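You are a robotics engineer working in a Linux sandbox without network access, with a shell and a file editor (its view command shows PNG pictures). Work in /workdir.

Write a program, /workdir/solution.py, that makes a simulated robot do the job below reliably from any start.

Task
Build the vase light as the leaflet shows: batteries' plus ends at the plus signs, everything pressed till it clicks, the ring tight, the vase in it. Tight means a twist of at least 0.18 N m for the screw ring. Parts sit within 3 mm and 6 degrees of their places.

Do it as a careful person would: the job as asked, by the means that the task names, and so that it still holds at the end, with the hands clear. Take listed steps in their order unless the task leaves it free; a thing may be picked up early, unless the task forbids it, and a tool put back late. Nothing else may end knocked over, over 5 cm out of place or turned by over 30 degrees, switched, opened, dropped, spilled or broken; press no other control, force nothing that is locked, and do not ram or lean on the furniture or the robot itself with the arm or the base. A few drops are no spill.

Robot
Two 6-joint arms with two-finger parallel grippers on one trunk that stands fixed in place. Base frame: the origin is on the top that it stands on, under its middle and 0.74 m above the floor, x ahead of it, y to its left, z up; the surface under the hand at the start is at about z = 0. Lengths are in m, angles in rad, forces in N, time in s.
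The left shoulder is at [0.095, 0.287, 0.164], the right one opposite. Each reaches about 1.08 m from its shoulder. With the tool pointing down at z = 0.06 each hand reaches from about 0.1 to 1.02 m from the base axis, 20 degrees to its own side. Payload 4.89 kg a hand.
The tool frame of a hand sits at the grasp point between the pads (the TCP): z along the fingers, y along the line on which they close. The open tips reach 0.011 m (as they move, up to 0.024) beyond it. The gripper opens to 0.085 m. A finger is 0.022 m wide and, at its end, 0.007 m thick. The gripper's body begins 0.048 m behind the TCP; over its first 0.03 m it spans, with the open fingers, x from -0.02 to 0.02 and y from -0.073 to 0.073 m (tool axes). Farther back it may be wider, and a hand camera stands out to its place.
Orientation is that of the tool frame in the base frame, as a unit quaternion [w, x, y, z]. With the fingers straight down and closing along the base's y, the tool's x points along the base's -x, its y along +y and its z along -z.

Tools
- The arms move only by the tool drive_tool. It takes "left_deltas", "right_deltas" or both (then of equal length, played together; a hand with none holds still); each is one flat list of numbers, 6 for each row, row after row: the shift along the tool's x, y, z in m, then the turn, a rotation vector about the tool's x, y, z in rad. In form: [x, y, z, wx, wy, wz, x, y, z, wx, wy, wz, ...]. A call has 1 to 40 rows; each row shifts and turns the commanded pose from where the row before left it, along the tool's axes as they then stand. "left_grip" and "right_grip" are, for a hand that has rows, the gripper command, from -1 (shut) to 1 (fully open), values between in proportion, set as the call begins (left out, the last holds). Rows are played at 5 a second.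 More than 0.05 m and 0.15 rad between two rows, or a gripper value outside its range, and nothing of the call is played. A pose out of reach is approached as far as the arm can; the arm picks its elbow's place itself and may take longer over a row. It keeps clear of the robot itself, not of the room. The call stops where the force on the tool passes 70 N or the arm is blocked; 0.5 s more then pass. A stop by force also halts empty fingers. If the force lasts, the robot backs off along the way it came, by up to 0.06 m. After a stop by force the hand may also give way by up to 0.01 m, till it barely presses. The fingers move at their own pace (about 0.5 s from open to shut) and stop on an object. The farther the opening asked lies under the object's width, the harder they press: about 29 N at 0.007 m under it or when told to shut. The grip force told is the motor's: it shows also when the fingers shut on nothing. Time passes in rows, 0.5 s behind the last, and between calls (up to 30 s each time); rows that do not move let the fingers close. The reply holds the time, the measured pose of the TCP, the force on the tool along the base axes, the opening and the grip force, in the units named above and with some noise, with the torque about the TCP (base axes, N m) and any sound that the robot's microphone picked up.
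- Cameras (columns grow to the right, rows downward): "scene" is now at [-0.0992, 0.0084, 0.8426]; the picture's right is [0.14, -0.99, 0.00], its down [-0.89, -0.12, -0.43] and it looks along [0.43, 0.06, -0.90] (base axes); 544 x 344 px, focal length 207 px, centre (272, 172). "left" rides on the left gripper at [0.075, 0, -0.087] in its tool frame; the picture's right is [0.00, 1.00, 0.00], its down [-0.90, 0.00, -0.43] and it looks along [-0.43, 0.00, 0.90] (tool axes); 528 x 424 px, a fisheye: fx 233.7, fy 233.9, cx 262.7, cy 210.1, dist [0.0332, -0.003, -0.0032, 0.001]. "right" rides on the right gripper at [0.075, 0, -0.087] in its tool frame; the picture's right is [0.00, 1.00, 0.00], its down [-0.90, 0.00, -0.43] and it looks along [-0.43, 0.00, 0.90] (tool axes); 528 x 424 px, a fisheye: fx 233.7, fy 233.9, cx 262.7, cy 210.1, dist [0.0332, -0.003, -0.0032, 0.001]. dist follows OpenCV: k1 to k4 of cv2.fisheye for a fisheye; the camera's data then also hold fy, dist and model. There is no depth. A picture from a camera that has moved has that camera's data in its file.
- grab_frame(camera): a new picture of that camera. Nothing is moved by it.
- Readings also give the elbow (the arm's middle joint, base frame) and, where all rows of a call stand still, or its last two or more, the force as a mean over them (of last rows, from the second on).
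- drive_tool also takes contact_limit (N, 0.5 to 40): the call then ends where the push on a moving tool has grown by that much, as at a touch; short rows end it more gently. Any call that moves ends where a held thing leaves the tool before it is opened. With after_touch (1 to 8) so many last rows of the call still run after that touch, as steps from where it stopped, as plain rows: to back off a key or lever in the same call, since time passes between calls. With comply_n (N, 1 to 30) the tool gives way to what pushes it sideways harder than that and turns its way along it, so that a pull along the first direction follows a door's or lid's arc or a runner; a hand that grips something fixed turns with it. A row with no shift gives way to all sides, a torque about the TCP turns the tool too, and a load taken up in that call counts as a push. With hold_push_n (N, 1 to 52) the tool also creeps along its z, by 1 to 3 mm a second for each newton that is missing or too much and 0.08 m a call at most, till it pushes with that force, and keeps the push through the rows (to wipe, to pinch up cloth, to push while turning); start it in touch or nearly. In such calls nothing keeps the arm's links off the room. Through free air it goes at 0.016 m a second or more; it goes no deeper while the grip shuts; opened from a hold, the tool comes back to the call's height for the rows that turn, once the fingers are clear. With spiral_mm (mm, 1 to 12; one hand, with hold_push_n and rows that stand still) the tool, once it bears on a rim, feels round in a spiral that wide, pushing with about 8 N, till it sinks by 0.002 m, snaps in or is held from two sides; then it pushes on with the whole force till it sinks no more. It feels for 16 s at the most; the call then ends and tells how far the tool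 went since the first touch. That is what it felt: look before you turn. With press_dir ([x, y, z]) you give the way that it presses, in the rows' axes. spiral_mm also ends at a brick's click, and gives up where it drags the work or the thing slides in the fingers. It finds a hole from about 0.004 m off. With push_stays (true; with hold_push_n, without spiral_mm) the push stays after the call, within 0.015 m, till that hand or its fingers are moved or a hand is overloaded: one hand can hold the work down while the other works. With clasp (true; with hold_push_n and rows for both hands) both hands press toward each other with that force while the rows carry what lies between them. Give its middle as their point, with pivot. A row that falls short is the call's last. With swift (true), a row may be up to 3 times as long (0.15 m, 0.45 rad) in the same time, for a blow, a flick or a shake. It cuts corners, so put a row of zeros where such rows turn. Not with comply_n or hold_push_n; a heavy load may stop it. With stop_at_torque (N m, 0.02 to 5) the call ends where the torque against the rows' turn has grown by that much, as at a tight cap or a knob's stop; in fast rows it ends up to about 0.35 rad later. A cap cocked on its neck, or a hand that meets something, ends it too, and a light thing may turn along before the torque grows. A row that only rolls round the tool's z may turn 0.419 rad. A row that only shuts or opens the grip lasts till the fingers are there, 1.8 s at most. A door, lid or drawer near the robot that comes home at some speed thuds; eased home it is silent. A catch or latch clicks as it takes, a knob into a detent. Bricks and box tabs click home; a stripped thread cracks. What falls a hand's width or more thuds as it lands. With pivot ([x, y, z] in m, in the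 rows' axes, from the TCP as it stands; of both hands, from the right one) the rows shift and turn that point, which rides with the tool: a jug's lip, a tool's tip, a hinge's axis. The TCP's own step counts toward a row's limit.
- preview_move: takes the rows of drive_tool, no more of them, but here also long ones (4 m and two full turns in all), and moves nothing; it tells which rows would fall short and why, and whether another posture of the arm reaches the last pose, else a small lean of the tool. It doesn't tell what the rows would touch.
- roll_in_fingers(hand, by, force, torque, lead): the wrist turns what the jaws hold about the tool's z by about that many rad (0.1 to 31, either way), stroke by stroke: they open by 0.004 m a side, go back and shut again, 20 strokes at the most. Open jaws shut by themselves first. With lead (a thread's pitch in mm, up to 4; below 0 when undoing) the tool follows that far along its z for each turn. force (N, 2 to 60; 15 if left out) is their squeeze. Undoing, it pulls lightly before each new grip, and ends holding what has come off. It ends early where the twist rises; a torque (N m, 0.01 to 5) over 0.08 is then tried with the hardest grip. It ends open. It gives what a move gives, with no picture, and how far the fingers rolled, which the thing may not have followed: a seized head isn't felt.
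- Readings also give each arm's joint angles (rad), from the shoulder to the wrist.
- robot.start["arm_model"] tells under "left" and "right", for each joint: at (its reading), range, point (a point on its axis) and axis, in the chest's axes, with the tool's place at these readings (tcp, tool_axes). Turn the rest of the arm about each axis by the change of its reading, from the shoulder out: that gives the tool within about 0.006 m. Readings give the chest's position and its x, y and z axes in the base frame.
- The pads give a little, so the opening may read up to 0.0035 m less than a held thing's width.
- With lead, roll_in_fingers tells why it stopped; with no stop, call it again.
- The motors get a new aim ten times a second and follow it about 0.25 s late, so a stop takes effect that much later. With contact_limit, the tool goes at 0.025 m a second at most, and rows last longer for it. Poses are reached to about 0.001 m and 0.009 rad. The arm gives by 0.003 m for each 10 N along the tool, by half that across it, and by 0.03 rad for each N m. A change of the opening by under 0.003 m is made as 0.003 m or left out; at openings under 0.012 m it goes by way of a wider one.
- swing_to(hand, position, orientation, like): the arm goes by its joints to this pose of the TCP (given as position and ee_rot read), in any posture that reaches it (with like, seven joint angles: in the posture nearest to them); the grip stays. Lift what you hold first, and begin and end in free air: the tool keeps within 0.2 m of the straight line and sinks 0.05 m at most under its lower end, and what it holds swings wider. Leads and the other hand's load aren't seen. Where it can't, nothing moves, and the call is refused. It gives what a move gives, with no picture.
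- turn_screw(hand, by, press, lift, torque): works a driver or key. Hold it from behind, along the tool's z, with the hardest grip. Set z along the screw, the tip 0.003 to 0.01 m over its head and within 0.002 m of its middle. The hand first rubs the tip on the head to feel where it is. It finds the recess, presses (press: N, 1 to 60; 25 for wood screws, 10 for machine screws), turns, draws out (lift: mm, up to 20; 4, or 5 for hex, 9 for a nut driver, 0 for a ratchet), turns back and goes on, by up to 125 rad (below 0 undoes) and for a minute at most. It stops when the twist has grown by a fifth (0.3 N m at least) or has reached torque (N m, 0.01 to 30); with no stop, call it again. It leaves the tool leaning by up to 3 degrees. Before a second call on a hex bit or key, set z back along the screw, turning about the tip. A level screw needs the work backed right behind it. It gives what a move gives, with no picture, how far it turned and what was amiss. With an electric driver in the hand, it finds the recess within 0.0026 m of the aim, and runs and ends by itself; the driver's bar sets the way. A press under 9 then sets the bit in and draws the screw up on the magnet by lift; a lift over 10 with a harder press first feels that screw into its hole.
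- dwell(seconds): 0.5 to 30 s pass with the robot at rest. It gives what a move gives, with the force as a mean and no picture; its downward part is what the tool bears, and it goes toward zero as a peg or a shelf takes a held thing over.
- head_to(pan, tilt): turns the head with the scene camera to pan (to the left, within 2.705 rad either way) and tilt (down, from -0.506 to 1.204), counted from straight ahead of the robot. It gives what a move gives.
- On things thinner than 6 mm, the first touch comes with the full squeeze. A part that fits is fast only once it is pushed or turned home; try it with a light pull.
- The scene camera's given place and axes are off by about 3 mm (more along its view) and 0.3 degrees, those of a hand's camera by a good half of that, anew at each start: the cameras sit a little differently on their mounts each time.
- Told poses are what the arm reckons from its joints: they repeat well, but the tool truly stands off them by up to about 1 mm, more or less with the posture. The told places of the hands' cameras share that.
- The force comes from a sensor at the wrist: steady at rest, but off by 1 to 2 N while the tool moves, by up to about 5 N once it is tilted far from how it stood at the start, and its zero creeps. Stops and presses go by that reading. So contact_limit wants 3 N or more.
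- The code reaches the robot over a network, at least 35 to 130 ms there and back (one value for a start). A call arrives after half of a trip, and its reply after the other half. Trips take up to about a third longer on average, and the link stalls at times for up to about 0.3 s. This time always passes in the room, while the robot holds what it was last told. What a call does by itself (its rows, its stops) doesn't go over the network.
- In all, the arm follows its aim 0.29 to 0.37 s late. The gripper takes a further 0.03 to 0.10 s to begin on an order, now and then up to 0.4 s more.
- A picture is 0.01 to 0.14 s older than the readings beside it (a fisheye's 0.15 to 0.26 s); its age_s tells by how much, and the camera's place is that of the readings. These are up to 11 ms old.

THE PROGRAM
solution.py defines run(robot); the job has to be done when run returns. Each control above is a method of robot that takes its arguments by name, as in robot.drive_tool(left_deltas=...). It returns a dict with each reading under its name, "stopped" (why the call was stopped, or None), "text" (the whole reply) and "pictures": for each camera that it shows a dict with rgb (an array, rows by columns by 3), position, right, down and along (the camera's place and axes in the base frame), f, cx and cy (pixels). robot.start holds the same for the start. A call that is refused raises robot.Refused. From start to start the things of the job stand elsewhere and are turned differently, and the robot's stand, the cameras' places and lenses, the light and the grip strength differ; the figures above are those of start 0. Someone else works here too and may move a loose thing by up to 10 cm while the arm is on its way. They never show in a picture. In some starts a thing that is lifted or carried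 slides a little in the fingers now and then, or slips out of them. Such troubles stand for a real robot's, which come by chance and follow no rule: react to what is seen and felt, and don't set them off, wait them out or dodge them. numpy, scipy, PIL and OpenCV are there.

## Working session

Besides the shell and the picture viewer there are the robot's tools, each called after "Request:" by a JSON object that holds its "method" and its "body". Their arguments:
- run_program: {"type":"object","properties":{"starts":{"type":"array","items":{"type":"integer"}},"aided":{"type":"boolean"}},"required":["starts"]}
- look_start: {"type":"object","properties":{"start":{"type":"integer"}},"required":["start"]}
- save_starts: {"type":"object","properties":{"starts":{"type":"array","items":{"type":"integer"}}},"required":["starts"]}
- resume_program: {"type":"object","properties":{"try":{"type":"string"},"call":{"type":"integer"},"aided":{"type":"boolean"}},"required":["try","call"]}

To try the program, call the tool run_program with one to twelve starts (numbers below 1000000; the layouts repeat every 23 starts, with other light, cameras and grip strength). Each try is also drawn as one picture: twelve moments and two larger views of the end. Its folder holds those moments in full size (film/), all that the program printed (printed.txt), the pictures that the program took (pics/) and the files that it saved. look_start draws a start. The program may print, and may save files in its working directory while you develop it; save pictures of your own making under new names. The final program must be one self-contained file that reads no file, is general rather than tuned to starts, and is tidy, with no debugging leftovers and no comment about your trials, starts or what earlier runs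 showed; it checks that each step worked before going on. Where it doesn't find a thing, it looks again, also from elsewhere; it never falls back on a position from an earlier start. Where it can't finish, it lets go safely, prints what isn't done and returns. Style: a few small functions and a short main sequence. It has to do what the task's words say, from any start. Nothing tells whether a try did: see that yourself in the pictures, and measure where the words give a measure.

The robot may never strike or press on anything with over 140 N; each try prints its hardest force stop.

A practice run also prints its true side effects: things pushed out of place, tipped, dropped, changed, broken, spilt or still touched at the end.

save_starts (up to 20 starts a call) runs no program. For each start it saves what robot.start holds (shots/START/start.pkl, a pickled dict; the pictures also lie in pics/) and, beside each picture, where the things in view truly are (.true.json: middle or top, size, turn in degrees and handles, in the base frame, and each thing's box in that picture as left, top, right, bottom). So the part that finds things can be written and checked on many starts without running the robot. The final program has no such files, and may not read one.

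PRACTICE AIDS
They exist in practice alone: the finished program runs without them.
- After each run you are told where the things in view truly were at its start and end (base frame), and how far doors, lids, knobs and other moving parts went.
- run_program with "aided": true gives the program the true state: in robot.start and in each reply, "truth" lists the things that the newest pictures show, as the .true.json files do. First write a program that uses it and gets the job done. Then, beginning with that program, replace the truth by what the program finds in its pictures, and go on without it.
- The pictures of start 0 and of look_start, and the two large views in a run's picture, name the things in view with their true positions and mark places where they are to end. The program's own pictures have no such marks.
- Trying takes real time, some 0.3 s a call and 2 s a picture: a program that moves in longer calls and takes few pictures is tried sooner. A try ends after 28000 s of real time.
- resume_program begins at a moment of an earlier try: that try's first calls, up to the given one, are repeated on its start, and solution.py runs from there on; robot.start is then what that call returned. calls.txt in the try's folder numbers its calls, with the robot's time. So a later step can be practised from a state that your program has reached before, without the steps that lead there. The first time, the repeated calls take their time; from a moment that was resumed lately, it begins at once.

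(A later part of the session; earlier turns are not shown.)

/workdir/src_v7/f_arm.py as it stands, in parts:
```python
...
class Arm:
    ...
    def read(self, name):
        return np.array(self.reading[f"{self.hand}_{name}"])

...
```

View /tmp/a.png

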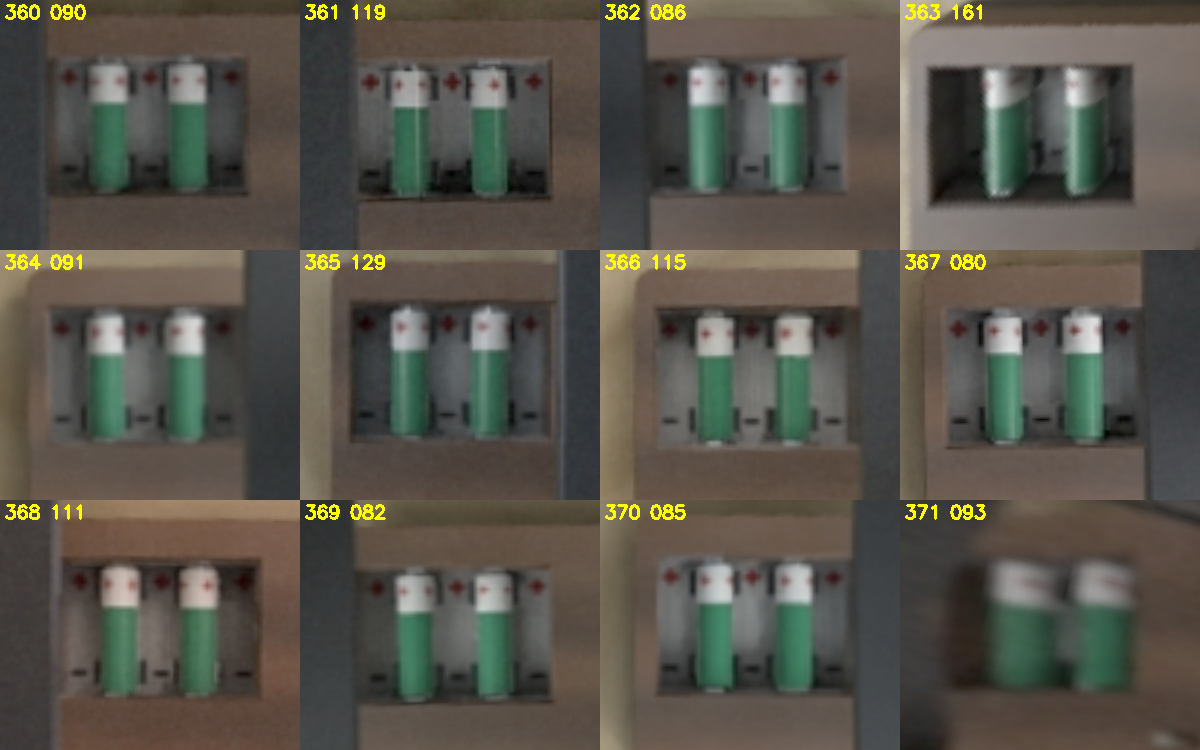

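Request:
{"method": "run_program", "body": {"starts": [372,373,374,375,376,377,378,379,380,381,382,383]}}

```text
start 372: the program ran to its end; ended at 409 s after 213 calls; force stops 0; side effects: none; picture: runs/066_start372/film.png
truly, at the start (base frame, m): walnut plinth middle [0.248, -0.095, 0.021], turned -21.0 degrees; diffuser cap middle [0.414, -0.172, 0.008], turned 26.0 degrees; orange bud vase middle [0.393, -0.352, 0.058], turned 9.0 degrees; battery middle [0.217, 0.249, 0.015], turned -97.0 degrees; battery middle [0.212, 0.205, 0.015], turned -97.0 degrees; lamp puck middle [0.211, 0.053, 0.012], turned -147.0 degrees; screw ring middle [0.05, -0.129, 0.016], turned -169.0 degrees; dimmer knob middle [0.325, 0.402, 0.009], turned -62.0 degrees; leaflet middle [0.634, -0.122, 0.133], turned -99.0 degrees
truly, at the end (base frame, m): walnut plinth middle [0.247, -0.094, 0.021], turned -23.0 degrees; diffuser cap middle [0.309, -0.108, 0.049], turned 33.0 degrees; orange bud vase middle [0.309, -0.108, 0.118], turned 62.0 degrees; battery cover middle [0.204, -0.063, 0.037], turned 157.0 degrees; lamp puck middle [0.309, -0.108, 0.041], turned -140.0 degrees; screw ring middle [0.309, -0.108, 0.052], turned -81.0 degrees; dimmer knob middle [0.245, -0.132, 0.039], turned -24.0 degrees; leaflet middle [0.634, -0.122, 0.133], turned -99.0 degrees
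screw ring: the right hand did not arrive
The ring bears a twist of 0.46 N m.
The vase light is built.

start 373: the program ran to its end; ended at 475 s after 256 calls; force stops 0; side effects: none; picture: runs/066_start373/film.png
truly, at the start (base frame, m): walnut plinth middle [0.325, 0.311, 0.021], turned -51.0 degrees; diffuser cap middle [0.316, 0.124, 0.008], turned 101.0 degrees; orange bud vase middle [0.207, -0.108, 0.058], turned 54.0 degrees; battery middle [0.429, 0.559, 0.015], turned -110.0 degrees; battery middle [0.414, 0.517, 0.015], turned -110.0 degrees; battery cover middle [0.242, 0.606, 0.01], turned -4.0 degrees; lamp puck middle [0.114, 0.215, 0.012], turned 172.0 degrees; screw ring middle [0.128, 0.014, 0.016], turned -178.0 degrees; dimmer knob middle [0.277, 0.493, 0.009], turned -161.0 degrees; leaflet middle [0.612, 0.182, 0.133], turned -77.0 degrees; cell holder middle [0.422, 0.539, 0.006], turned -110.0 degrees; corner post middle [0.285, -0.265, 0.054], turned -90.0 degrees
truly, at the end (base frame, m): walnut plinth middle [0.325, 0.31, 0.021], turned -52.0 degrees; orange bud vase middle [0.373, 0.268, 0.118], turned 152.0 degrees; battery cover middle [0.302, 0.359, 0.037], turned -52.0 degrees; screw ring middle [0.373, 0.269, 0.052], turned -149.0 degrees; dimmer knob middle [0.304, 0.279, 0.039], turned -149.0 degrees; pink pane middle [0.305, -0.871, 0.053], turned -90.0 degrees; blue pane middle [0.395, -0.871, 0.053], turned -90.0 degrees; leaflet middle [0.612, 0.182, 0.133], turned -77.0 degrees; pane holder middle [0.35, -0.925, 0.015], turned -90.0 degrees; candle cup middle [0.225, -0.85, 0.013], turned -90.0 degrees; cell holder middle [0.422, 0.539, 0.006], turned -110.0 degrees; leaflet middle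 [0.604, -0.89, 0.133], turned -90.0 degrees; lantern base middle [0.315, -0.71, 0.061], turned -90.0 degrees
The ring bears a twist of 0.39 N m.
The vase light is built.

start 374: the program ran to its end; ended at 597 s after 309 calls; force stops 0; side effects: none; picture: runs/066_start374/film.png
truly, at the start (base frame, m): walnut plinth middle [0.23, 0.377, 0.021], turned -138.0 degrees; diffuser cap middle [0.058, 0.299, 0.008], turned 121.0 degrees; orange bud vase middle [0.212, 0.018, 0.058], turned -68.0 degrees; battery middle [0.308, 0.66, 0.015], turned -75.0 degrees; battery middle [0.319, 0.617, 0.015], turned -75.0 degrees; battery cover middle [0.112, 0.628, 0.01], turned 14.0 degrees; lamp puck middle [0.244, 0.195, 0.012], turned -107.0 degrees; screw ring middle [0.086, 0.145, 0.016], turned 63.0 degrees; dimmer knob middle [0.171, 0.772, 0.009], turned -83.0 degrees; lantern roof middle [0.41, -0.27, 0.028], turned -90.0 degrees; corner post middle [0.285, -0.265, 0.054], turned -90.0 degrees; corner post middle [0.285, -0.315, 0.054], turned -90.0 degrees; corner post middle [0.285, -0.215, 0.054], turned -90.0 degrees; cell holder middle [0.313, 0.64, 0.006], turned -75.0 degrees; corner post middle [0.285, -0.165, 0.054], turned -90.0 degrees
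truly, at the end (base frame, m): walnut plinth middle [0.259, 0.366, 0.021], turned -128.0 degrees; orange bud vase middle [0.23, 0.309, 0.118], turned -16.0 degrees; battery cover middle [0.301, 0.4, 0.037], turned -128.0 degrees; screw ring middle [0.231, 0.31, 0.052], turned 105.0 degrees; dimmer knob middle [0.224, 0.379, 0.039], turned -161.0 degrees
The ring bears a twist of 0.36 N m.
The vase light is built.

start 375: the program ran to its end; ended at 647 s after 341 calls; force stops 0; side effects: none; picture: runs/066_start375/film.png
truly, at the start (base frame, m): walnut plinth middle [0.284, 0.398, 0.021], turned -58.0 degrees; diffuser cap middle [0.414, 0.176, 0.008], turned 105.0 degrees; orange bud vase middle [0.119, -0.05, 0.058], turned -54.0 degrees; battery middle [0.616, 0.537, 0.015], turned -129.0 degrees; battery middle [0.588, 0.503, 0.015], turned -129.0 degrees; battery cover middle [0.531, 0.331, 0.01], turned -31.0 degrees; lamp puck middle [0.276, 0.043, 0.012], turned 179.0 degrees; screw ring middle [0.112, 0.067, 0.016], turned -85.0 degrees; dimmer knob middle [0.41, 0.495, 0.009], turned 143.0 degrees; leaflet middle [0.506, 0.034, 0.133], turned -128.0 degrees; cell holder middle [0.603, 0.521, 0.006], turned -129.0 degrees
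truly, at the end (base frame, m): walnut plinth middle [0.298, 0.369, 0.021], turned -51.0 degrees; diffuser cap middle [0.347, 0.328, 0.05], turned 114.0 degrees; orange bud vase middle [0.347, 0.328, 0.118], turned -14.0 degrees; battery cover middle [0.275, 0.416, 0.037], turned -51.0 degrees; screw ring middle [0.347, 0.328, 0.052], turned 175.0 degrees; dimmer knob middle [0.278, 0.336, 0.039], turned -81.0 degrees; leaflet middle [0.506, 0.034, 0.133], turned -128.0 degrees
first battery: the first battery is not in the fingers
second battery: the second battery is not in the fingers
The ring bears a twist of 0.33 N m.
The vase light is built.

start 376: the program ran to its end; ended at 415 s after 262 calls; force stops 0; side effects: vl cell0 on the floor; picture: runs/066_start376/film.png
truly, at the start (base frame, m): walnut plinth middle [0.192, -0.048, 0.021], turned 95.0 degrees; diffuser cap middle [0.298, -0.245, 0.008], turned -106.0 degrees; orange bud vase middle [0.3, -0.402, 0.058], turned -179.0 degrees; battery middle [0.336, 0.256, 0.015], turned -93.0 degrees; battery middle [0.334, 0.212, 0.015], turned -93.0 degrees; battery cover middle [0.221, 0.172, 0.01], turned -110.0 degrees; lamp puck middle [0.126, -0.232, 0.012], turned -93.0 degrees; screw ring middle [0.05, -0.172, 0.016], turned -112.0 degrees; leaflet middle [0.624, -0.115, 0.133], turned -98.0 degrees; cell holder middle [0.335, 0.235, 0.006], turned -93.0 degrees; corner post middle [0.285, -0.615, 0.054], turned -90.0 degrees
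truly, at the end (base frame, m): walnut plinth middle [0.192, -0.049, 0.021], turned 94.0 degrees; diffuser cap middle [0.298, -0.245, 0.008], turned -106.0 degrees; orange bud vase middle [0.3, -0.402, 0.058], turned -179.0 degrees; battery middle [0.34, 0.742, -0.733], turned 105.0 degrees; battery middle [0.185, -0.117, 0.019], turned 94.0 degrees; battery cover middle [0.221, 0.172, 0.01], turned -110.0 degrees; lamp puck middle [0.126, -0.232, 0.012], turned -93.0 degrees; screw ring middle [0.05, -0.172, 0.016], turned -112.0 degrees; dimmer knob middle [0.265, 0.34, 0.009], turned 165.0 degrees; cell holder middle [0.335, 0.235, 0.006], turned -93.0 degrees
second battery: the second battery is not in the fingers
second battery: the second battery is not seen
second battery: the second battery is not seen
second battery: the second battery is not seen
second battery: the second battery is not seen
second battery: the second battery is not seen
second battery: the second battery is not seen
second battery: the second battery is not seen
second battery: the second battery is not seen
second battery: the second battery is not seen
second battery: the second battery is not seen
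second battery: the second battery is not seen
Not in place: second battery, battery cover, lamp puck, diffuser cap, screw ring, dimmer knob, vase

start 377: the program ran to its end; ended at 615 s after 333 calls; force stops 0; side effects: none; picture: runs/066_start377/film.png
truly, at the start (base frame, m): walnut plinth middle [0.36, 0.372, 0.021], turned 112.0 degrees; diffuser cap middle [0.263, 0.148, 0.008], turned -89.0 degrees; orange bud vase middle [0.107, 0.117, 0.058], turned 28.0 degrees; battery middle [0.562, 0.536, 0.015], turned -112.0 degrees; battery middle [0.546, 0.496, 0.015], turned -112.0 degrees; battery cover middle [0.291, 0.622, 0.01], turned -86.0 degrees; lamp puck middle [0.135, 0.264, 0.012], turned -41.0 degrees; screw ring middle [0.026, 0.252, 0.016], turned 161.0 degrees; dimmer knob middle [0.494, 0.424, 0.009], turned -66.0 degrees; leaflet middle [0.503, -0.033, 0.133], turned -140.0 degrees; cell holder middle [0.554, 0.517, 0.006], turned -112.0 degrees
truly, at the end (base frame, m): walnut plinth middle [0.358, 0.373, 0.021], turned 112.0 degrees; diffuser cap middle [0.324, 0.426, 0.05], turned 23.0 degrees; orange bud vase middle [0.323, 0.426, 0.118], turned 110.0 degrees; battery cover middle [0.367, 0.32, 0.037], turned 112.0 degrees; screw ring middle [0.324, 0.426, 0.052], turned 60.0 degrees; dimmer knob middle [0.387, 0.397, 0.039], turned -70.0 degrees; leaflet middle [0.503, -0.033, 0.133], turned -140.0 degrees; cell holder middle [0.554, 0.517, 0.005], turned -112.0 degrees
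first battery: the first battery is not in the fingers
first battery: no hand gets at the first battery
first battery: no hand gets at the first battery
first battery: no hand gets at the first battery
first battery: the first battery is not in the fingers
battery cover: the battery cover is not in the fingers
The ring bears a twist of 0.34 N m.
The vase light is built.

start 378: the program ran to its end; ended at 528 s after 294 calls; force stops 0; side effects: none; picture: runs/066_start378/film.png
truly, at the start (base frame, m): walnut plinth middle [0.397, 0.303, 0.021], turned 16.0 degrees; diffuser cap middle [0.194, 0.365, 0.008], turned -25.0 degrees; orange bud vase middle [0.282, 0.136, 0.058], turned -24.0 degrees; battery middle [0.618, 0.395, 0.015], turned -144.0 degrees; battery middle [0.582, 0.37, 0.015], turned -144.0 degrees; battery cover middle [0.612, 0.56, 0.01], turned 152.0 degrees; lamp puck middle [0.032, 0.125, 0.012], turned 8.0 degrees; screw ring middle [0.089, 0.273, 0.016], turned -88.0 degrees; dimmer knob middle [0.301, 0.503, 0.009], turned -23.0 degrees; leaflet middle [0.525, -0.01, 0.133], turned -132.0 degrees; cell holder middle [0.601, 0.383, 0.006], turned -144.0 degrees
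truly, at the end (base frame, m): walnut plinth middle [0.397, 0.303, 0.021], turned 16.0 degrees; orange bud vase middle [0.454, 0.332, 0.118], turned 38.0 degrees; battery cover middle [0.344, 0.3, 0.037], turned 16.0 degrees; screw ring middle [0.454, 0.332, 0.052], turned -7.0 degrees; dimmer knob middle [0.419, 0.272, 0.039], turned 16.0 degrees; leaflet middle [0.525, -0.01, 0.133], turned -132.0 degrees; cell holder middle [0.601, 0.383, 0.006], turned -144.0 degrees
first battery: it is not home
The ring bears a twist of 0.38 N m.
vase: the vase does not go in
The vase light is built.

start 379: the program ran to its end; ended at 427 s after 238 calls; force stops 0; side effects: none; picture: runs/066_start379/film.png
truly, at the start (base frame, m): walnut plinth middle [0.183, -0.095, 0.021], turned 29.0 degrees; diffuser cap middle [0.353, -0.071, 0.008], turned 121.0 degrees; orange bud vase middle [0.356, -0.31, 0.058], turned 142.0 degrees; battery middle [0.357, 0.225, 0.015], turned -86.0 degrees; battery middle [0.36, 0.181, 0.015], turned -86.0 degrees; battery cover middle [0.196, 0.269, 0.01], turned -11.0 degrees; lamp puck middle [0.413, -0.187, 0.012], turned -125.0 degrees; screw ring middle [0.245, -0.477, 0.016], turned -128.0 degrees; dimmer knob middle [0.461, 0.063, 0.009], turned -80.0 degrees; leaflet middle [0.605, -0.226, 0.133], turned -91.0 degrees; cell holder middle [0.358, 0.204, 0.006], turned -86.0 degrees
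truly, at the end (base frame, m): walnut plinth middle [0.182, -0.093, 0.021], turned 28.0 degrees; orange bud vase middle [0.231, -0.053, 0.118], turned 169.0 degrees; battery cover middle [0.13, -0.107, 0.037], turned 28.0 degrees; screw ring middle [0.231, -0.053, 0.052], turned 129.0 degrees; dimmer knob middle [0.209, -0.119, 0.039], turned -95.0 degrees; cell holder middle [0.358, 0.204, 0.006], turned -86.0 degrees
The ring bears a twist of 0.44 N m.
The vase light is built.

start 380: the program ran to its end; ended at 577 s after 336 calls; force stops 0; side effects: none; picture: runs/066_start380/film.png
truly, at the start (base frame, m): walnut plinth middle [0.23, -0.274, 0.021], turned -4.0 degrees; diffuser cap middle [0.287, -0.483, 0.008], turned 149.0 degrees; orange bud vase middle [0.411, -0.393, 0.058], turned 126.0 degrees; battery middle [0.069, 0.192, 0.015], turned -37.0 degrees; battery middle [0.104, 0.165, 0.015], turned -37.0 degrees; battery cover middle [0.163, -0.047, 0.01], turned -120.0 degrees; lamp puck middle [0.452, -0.241, 0.012], turned 20.0 degrees; screw ring middle [0.441, -0.484, 0.016], turned 127.0 degrees; dimmer knob middle [0.082, -0.173, 0.009], turned -163.0 degrees; leaflet middle [0.538, -0.012, 0.133], turned -38.0 degrees; corner post middle [0.601, -0.552, 0.054], turned -45.0 degrees; dome nut middle [0.543, -0.602, 0.009], turned -45.0 degrees; corner post middle [0.636, -0.587, 0.054], turned -45.0 degrees; dome nut middle [0.582, -0.641, 0.009], turned -45.0 degrees; corner post middle [0.672, -0.622, 0.054], turned -45.0 degrees; post holder middle [0.654, -0.605, 0.012], turned -45.0 degrees
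truly, at the end (base frame, m): walnut plinth middle [0.23, -0.274, 0.021], turned -4.0 degrees; diffuser cap middle [0.292, -0.267, 0.05], turned -35.0 degrees; orange bud vase middle [0.292, -0.267, 0.118], turned 167.0 degrees; battery cover middle [0.179, -0.258, 0.037], turned 176.0 degrees; screw ring middle [0.292, -0.267, 0.052], turned -157.0 degrees; dimmer knob middle [0.239, -0.311, 0.039], turned -152.0 degrees; leaflet middle [0.538, -0.012, 0.133], turned -38.0 degrees
The ring bears a twist of 0.46 N m.
The vase light is built.

start 381: the program ran to its end; ended at 358 s after 213 calls; force stops 0; side effects: none; picture: runs/066_start381/film.png
truly, at the start (base frame, m): walnut plinth middle [0.356, 0.337, 0.021], turned -117.0 degrees; diffuser cap middle [0.16, 0.228, 0.008], turned -71.0 degrees; orange bud vase middle [0.242, 0.04, 0.058], turned 70.0 degrees; battery middle [0.61, 0.427, 0.015], turned -145.0 degrees; battery middle [0.573, 0.402, 0.015], turned -145.0 degrees; battery cover middle [0.347, 0.581, 0.01], turned -54.0 degrees; lamp puck middle [0.21, 0.262, 0.012], turned 140.0 degrees; screw ring middle [0.073, 0.169, 0.016], turned -25.0 degrees; dimmer knob middle [0.585, 0.555, 0.009], turned -80.0 degrees; leaflet middle [0.522, 0.027, 0.133], turned -121.0 degrees; cell holder middle [0.593, 0.415, 0.006], turned -145.0 degrees
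truly, at the end (base frame, m): walnut plinth middle [0.355, 0.338, 0.021], turned -117.0 degrees; diffuser cap middle [0.338, 0.277, 0.05], turned -82.0 degrees; orange bud vase middle [0.339, 0.277, 0.118], turned 87.0 degrees; battery cover middle [0.389, 0.379, 0.037], turned -116.0 degrees; screw ring middle [0.338, 0.277, 0.052], turned 105.0 degrees; dimmer knob middle [0.318, 0.343, 0.039], turned -128.0 degrees; leaflet middle [0.522, 0.027, 0.133], turned -121.0 degrees; cell holder middle [0.593, 0.415, 0.006], turned -145.0 degrees
second battery: it is not home
The ring bears a twist of 0.36 N m.
The vase light is built.

start 382: the program ran to its end; ended at 381 s after 206 calls; force stops 0; side effects: none; picture: runs/066_start382/film.png
truly, at the start (base frame, m): walnut plinth middle [0.347, 0.206, 0.021], turned -135.0 degrees; diffuser cap middle [0.203, 0.133, 0.008], turned -125.0 degrees; orange bud vase middle [0.071, 0.115, 0.058], turned 80.0 degrees; battery middle [0.668, 0.399, 0.015], turned -100.0 degrees; battery middle [0.66, 0.356, 0.015], turned -100.0 degrees; battery cover middle [0.257, 0.394, 0.01], turned 81.0 degrees; lamp puck middle [0.122, 0.02, 0.012], turned -137.0 degrees; screw ring middle [0.186, 0.31, 0.016], turned 128.0 degrees; dimmer knob middle [0.53, 0.596, 0.009], turned -16.0 degrees; leaflet middle [0.483, 0.002, 0.133], turned -140.0 degrees
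truly, at the end (base frame, m): walnut plinth middle [0.347, 0.206, 0.021], turned -135.0 degrees; orange bud vase middle [0.312, 0.153, 0.118], turned 80.0 degrees; battery cover middle [0.392, 0.235, 0.037], turned 45.0 degrees; screw ring middle [0.312, 0.154, 0.052], turned 149.0 degrees; dimmer knob middle [0.313, 0.223, 0.039], turned -91.0 degrees; leaflet middle [0.483, 0.002, 0.133], turned -140.0 degrees; corner post middle [-0.057, -0.106, 0.054], turned -135.0 degrees; corner post middle [-0.092, -0.141, 0.054], turned -135.0 degrees
The ring bears a twist of 0.46 N m.
The vase light is built.

start 383: the program ran to its end; ended at 393 s after 225 calls; force stops 0; side effects: none; picture: runs/066_start383/film.png
truly, at the start (base frame, m): walnut plinth middle [0.342, 0.338, 0.021], turned 148.0 degrees; diffuser cap middle [0.056, 0.103, 0.008], turned -130.0 degrees; orange bud vase middle [0.338, 0.107, 0.058], turned -160.0 degrees; battery middle [0.493, 0.432, 0.015], turned -96.0 degrees; battery middle [0.488, 0.388, 0.015], turned -96.0 degrees; battery cover middle [0.584, 0.51, 0.01], turned 57.0 degrees; lamp puck middle [0.252, 0.046, 0.012], turned 179.0 degrees; screw ring middle [0.171, 0.299, 0.016], turned 102.0 degrees; dimmer knob middle [0.437, 0.691, 0.009], turned 164.0 degrees; leaflet middle [0.482, 0.012, 0.133], turned -139.0 degrees; cell holder middle [0.491, 0.411, 0.006], turned -96.0 degrees
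truly, at the end (base frame, m): walnut plinth middle [0.343, 0.338, 0.021], turned 149.0 degrees; diffuser cap middle [0.284, 0.361, 0.05], turned -133.0 degrees; orange bud vase middle [0.284, 0.361, 0.118], turned -180.0 degrees; battery cover middle [0.381, 0.301, 0.037], turned -32.0 degrees; screw ring middle [0.284, 0.36, 0.052], turned -128.0 degrees; dimmer knob middle [0.352, 0.375, 0.039], turned 163.0 degrees; cell holder middle [0.491, 0.411, 0.006], turned -96.0 degrees; leaflet middle [0.482, 0.012, 0.133], turned -139.0 degrees
first battery: the first battery is not in the fingers
The ring bears a twist of 0.33 N m.
The vase light is built.
```

```bash
cd /workdir; cmp solution.py /tmp/final_v7.py && echo same; ls runs/066_start376; tail -30 runs/066_start376/printed.txt; cat dev/t5.py
```

```text
same
calls.txt
film
film.png
pics
printed.txt
solution.py
second battery: the second battery is not in the fingers
second battery: the second battery is not seen
second battery: the second battery is not seen
second battery: the second battery is not seen
second battery: the second battery is not seen
second battery: the second battery is not seen
second battery: the second battery is not seen
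second battery: the second battery is not seen
second battery: the second battery is not seen
second battery: the second battery is not seen
second battery: the second battery is not seen
second battery: the second battery is not seen
Not in place: second battery, battery cover, lamp puck, diffuser cap, screw ring, dimmer knob, vase
from pv import *
import json
PL={360:(.342,.339,148),361:(.307,.202,-179),362:(.3,.428,-96),363:(.259,.356,-108),364:(.206,.082,112),365:(.322,.316,-68),366:(.339,.604,53),367:(.201,-.025,168),368:(.185,.052,93),369:(.231,-.168,-41),370:(.18,-.072,-161),371:(.499,.38,144)}
ims=[]
for s,(x,y,a) in PL.items():
    pl=pose(x,y,0,np.radians(a)); best=None
    g=np.insert(np.dstack(np.mgrid[.05:-.05:-.0004,-.06:.06:.0004])[...,::-1]+BAY,2,.022,axis=2); pts=transformed(pl,g.reshape(-1,3)).reshape(g.shape)
    for f in sorted(glob.glob(f'/workdir/runs/065_start{s}/pics/*t.png')):
        shot=json.load(open(f[:-4]+'.json')); shot['rgb']=cv2.imread(f)[:,:,::-1].copy()
        P=Picture(shot,told_camera(shot)); im=P.sample(shot['rgb'],pts); v=im[60:190,60:240].astype(float)+4
        green=((v[...,1]/v[...,0]>1.35)&(v[...,1]>v[...,2])).mean()
        if green>.17 and (best is None or green>.8*best[0]): best=(green,im,f)
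    im=gam(best[1])[:,:,::-1].copy() if best else np.zeros(g.shape,np.uint8)
    cv2.putText(im,f'{s} '+(best[2].split('/')[-1][:3] if best else ''),(4,18),0,.6,(0,255,255),2); ims.append(im)
sheet('/tmp/a.png',ims,4)
```

View /workdir/runs/066_start376/film.png

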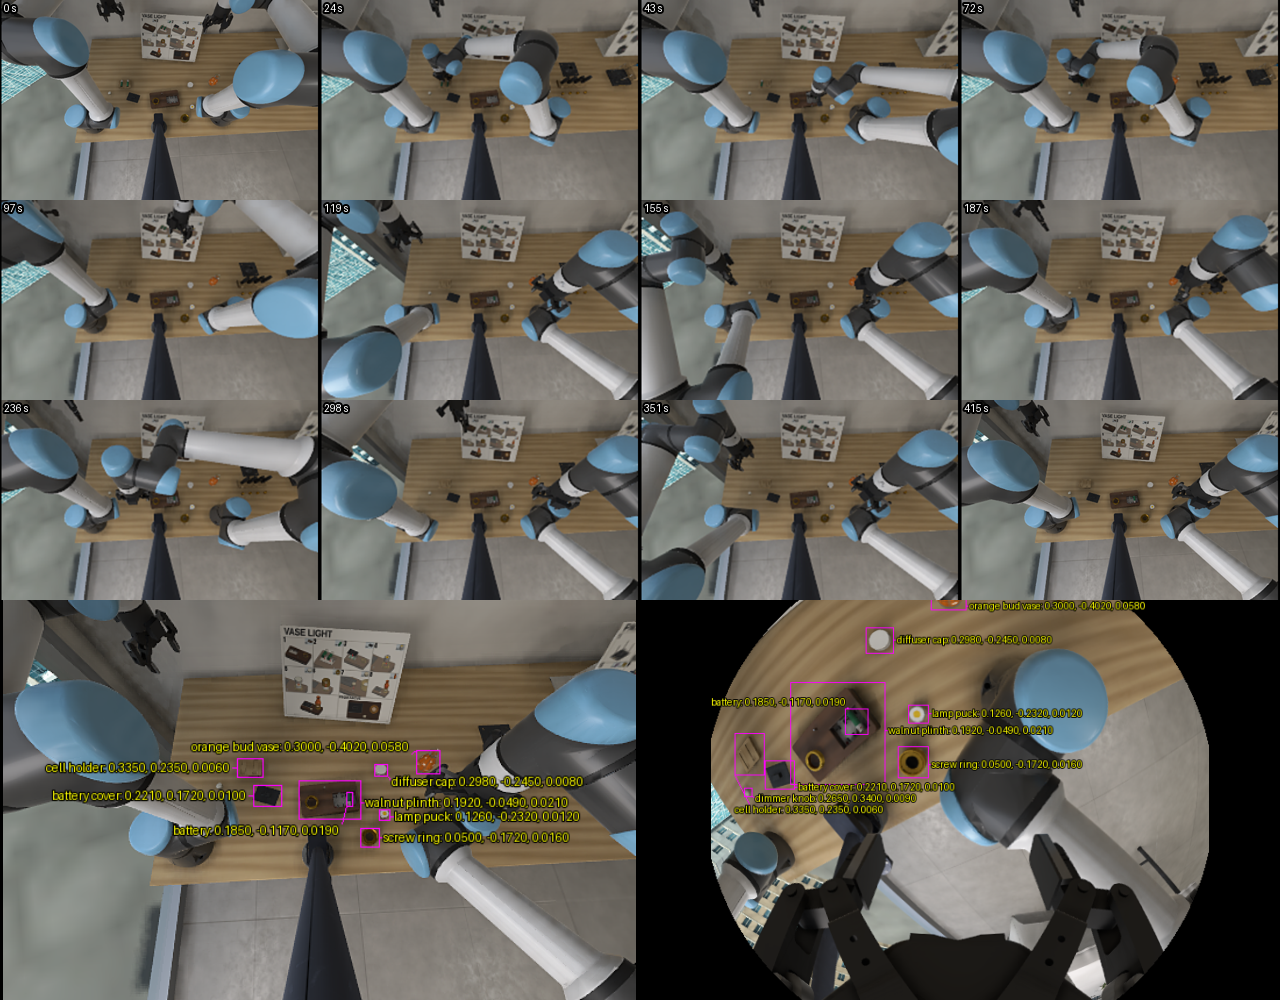

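```bash
cd /workdir; cut -c1-230 runs/066_start376/calls.txt | sed -n 1,75p
```

```text
1 1.8 s drive_tool
2 3.5 s drive_tool
3 3.5 s grab_frame
4 6.6 s drive_tool
5 6.7 s grab_frame
6 10.1 s drive_tool
7 10.1 s grab_frame
8 13.5 s drive_tool
9 19.4 s drive_tool
10 19.5 s grab_frame
11 21.4 s drive_tool
12 21.5 s grab_frame
13 23.2 s drive_tool
14 24.5 s drive_tool
15 25.7 s drive_tool
16 28.8 s drive_tool
17 29.8 s drive_tool
18 31.7 s drive_tool
19 37.6 s drive_tool
20 37.6 s grab_frame
21 39.6 s drive_tool
22 39.7 s grab_frame
23 41.4 s drive_tool
24 42.7 s drive_tool
25 46.9 s drive_tool
26 50.0 s drive_tool
27 51.7 s drive_tool
28 53.5 s drive_tool
29 54.8 s drive_tool
30 60.8 s drive_tool
31 60.8 s grab_frame
32 62.7 s drive_tool
33 62.7 s grab_frame
34 64.4 s drive_tool
35 65.7 s drive_tool
36 66.9 s drive_tool
37 68.2 s drive_tool
38 71.3 s drive_tool
39 72.3 s drive_tool
40 73.7 s drive_tool
41 74.9 s drive_tool
42 77.8 s drive_tool
43 79.5 s drive_tool
44 79.5 s grab_frame
45 81.5 s drive_tool
46 81.6 s grab_frame
47 84.3 s drive_tool
48 84.3 s grab_frame
49 87.9 s drive_tool
50 87.9 s grab_frame
51 90.8 s drive_tool
52 93.6 s drive_tool
53 93.6 s grab_frame
54 97.5 s drive_tool
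55 101.3 s drive_tool
56 101.4 s grab_frame
57 105.7 s drive_tool
58 105.7 s grab_frame
59 108.4 s drive_tool
60 108.4 s grab_frame
61 111.4 s drive_tool
62 111.5 s grab_frame
63 114.6 s drive_tool
64 114.7 s grab_frame
65 116.8 s drive_tool
66 116.8 s grab_frame
67 118.9 s drive_tool
68 118.9 s grab_frame
69 121.8 s drive_tool
70 121.8 s grab_frame
71 125.1 s drive_tool
72 125.1 s grab_frame
73 128.3 s drive_tool
74 128.3 s grab_frame
75 131.8 s drive_tool
```

```bash
cd /workdir/dev; python - <<'E'
import re
s=open('t5.py').read()
s=re.sub(r'PL=\{.*\}\n','PL={372:(.247,-.094,-23),373:(.325,.31,-52),374:(.259,.366,-128),375:(.298,.369,-51),377:(.358,.373,112),378:(.397,.303,16),379:(.182,-.093,28),380:(.23,-.274,-4),381:(.355,.338,-117),382:(.347,.206,-135),383:(.343,.338,149)}\n',s).replace('065_','066_')
open('t6.py','w').write(s)
E
python t6.py
```

```text
(no output)
```

View /tmp/a.png

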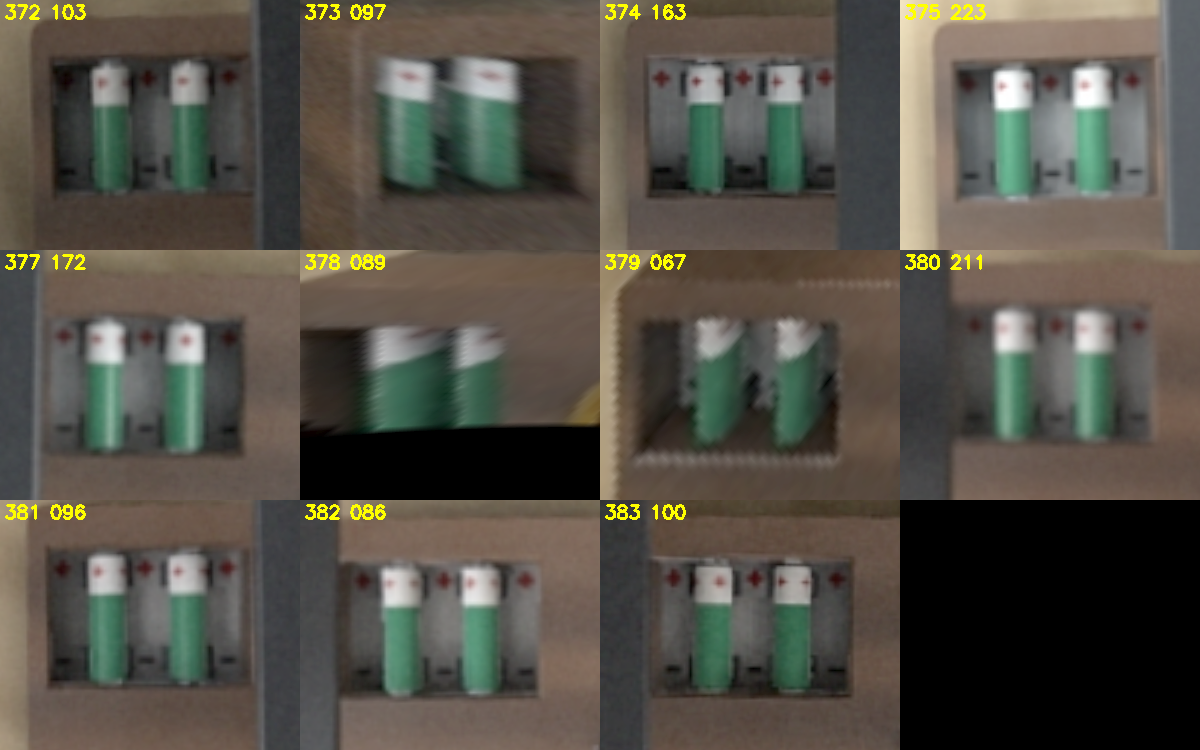

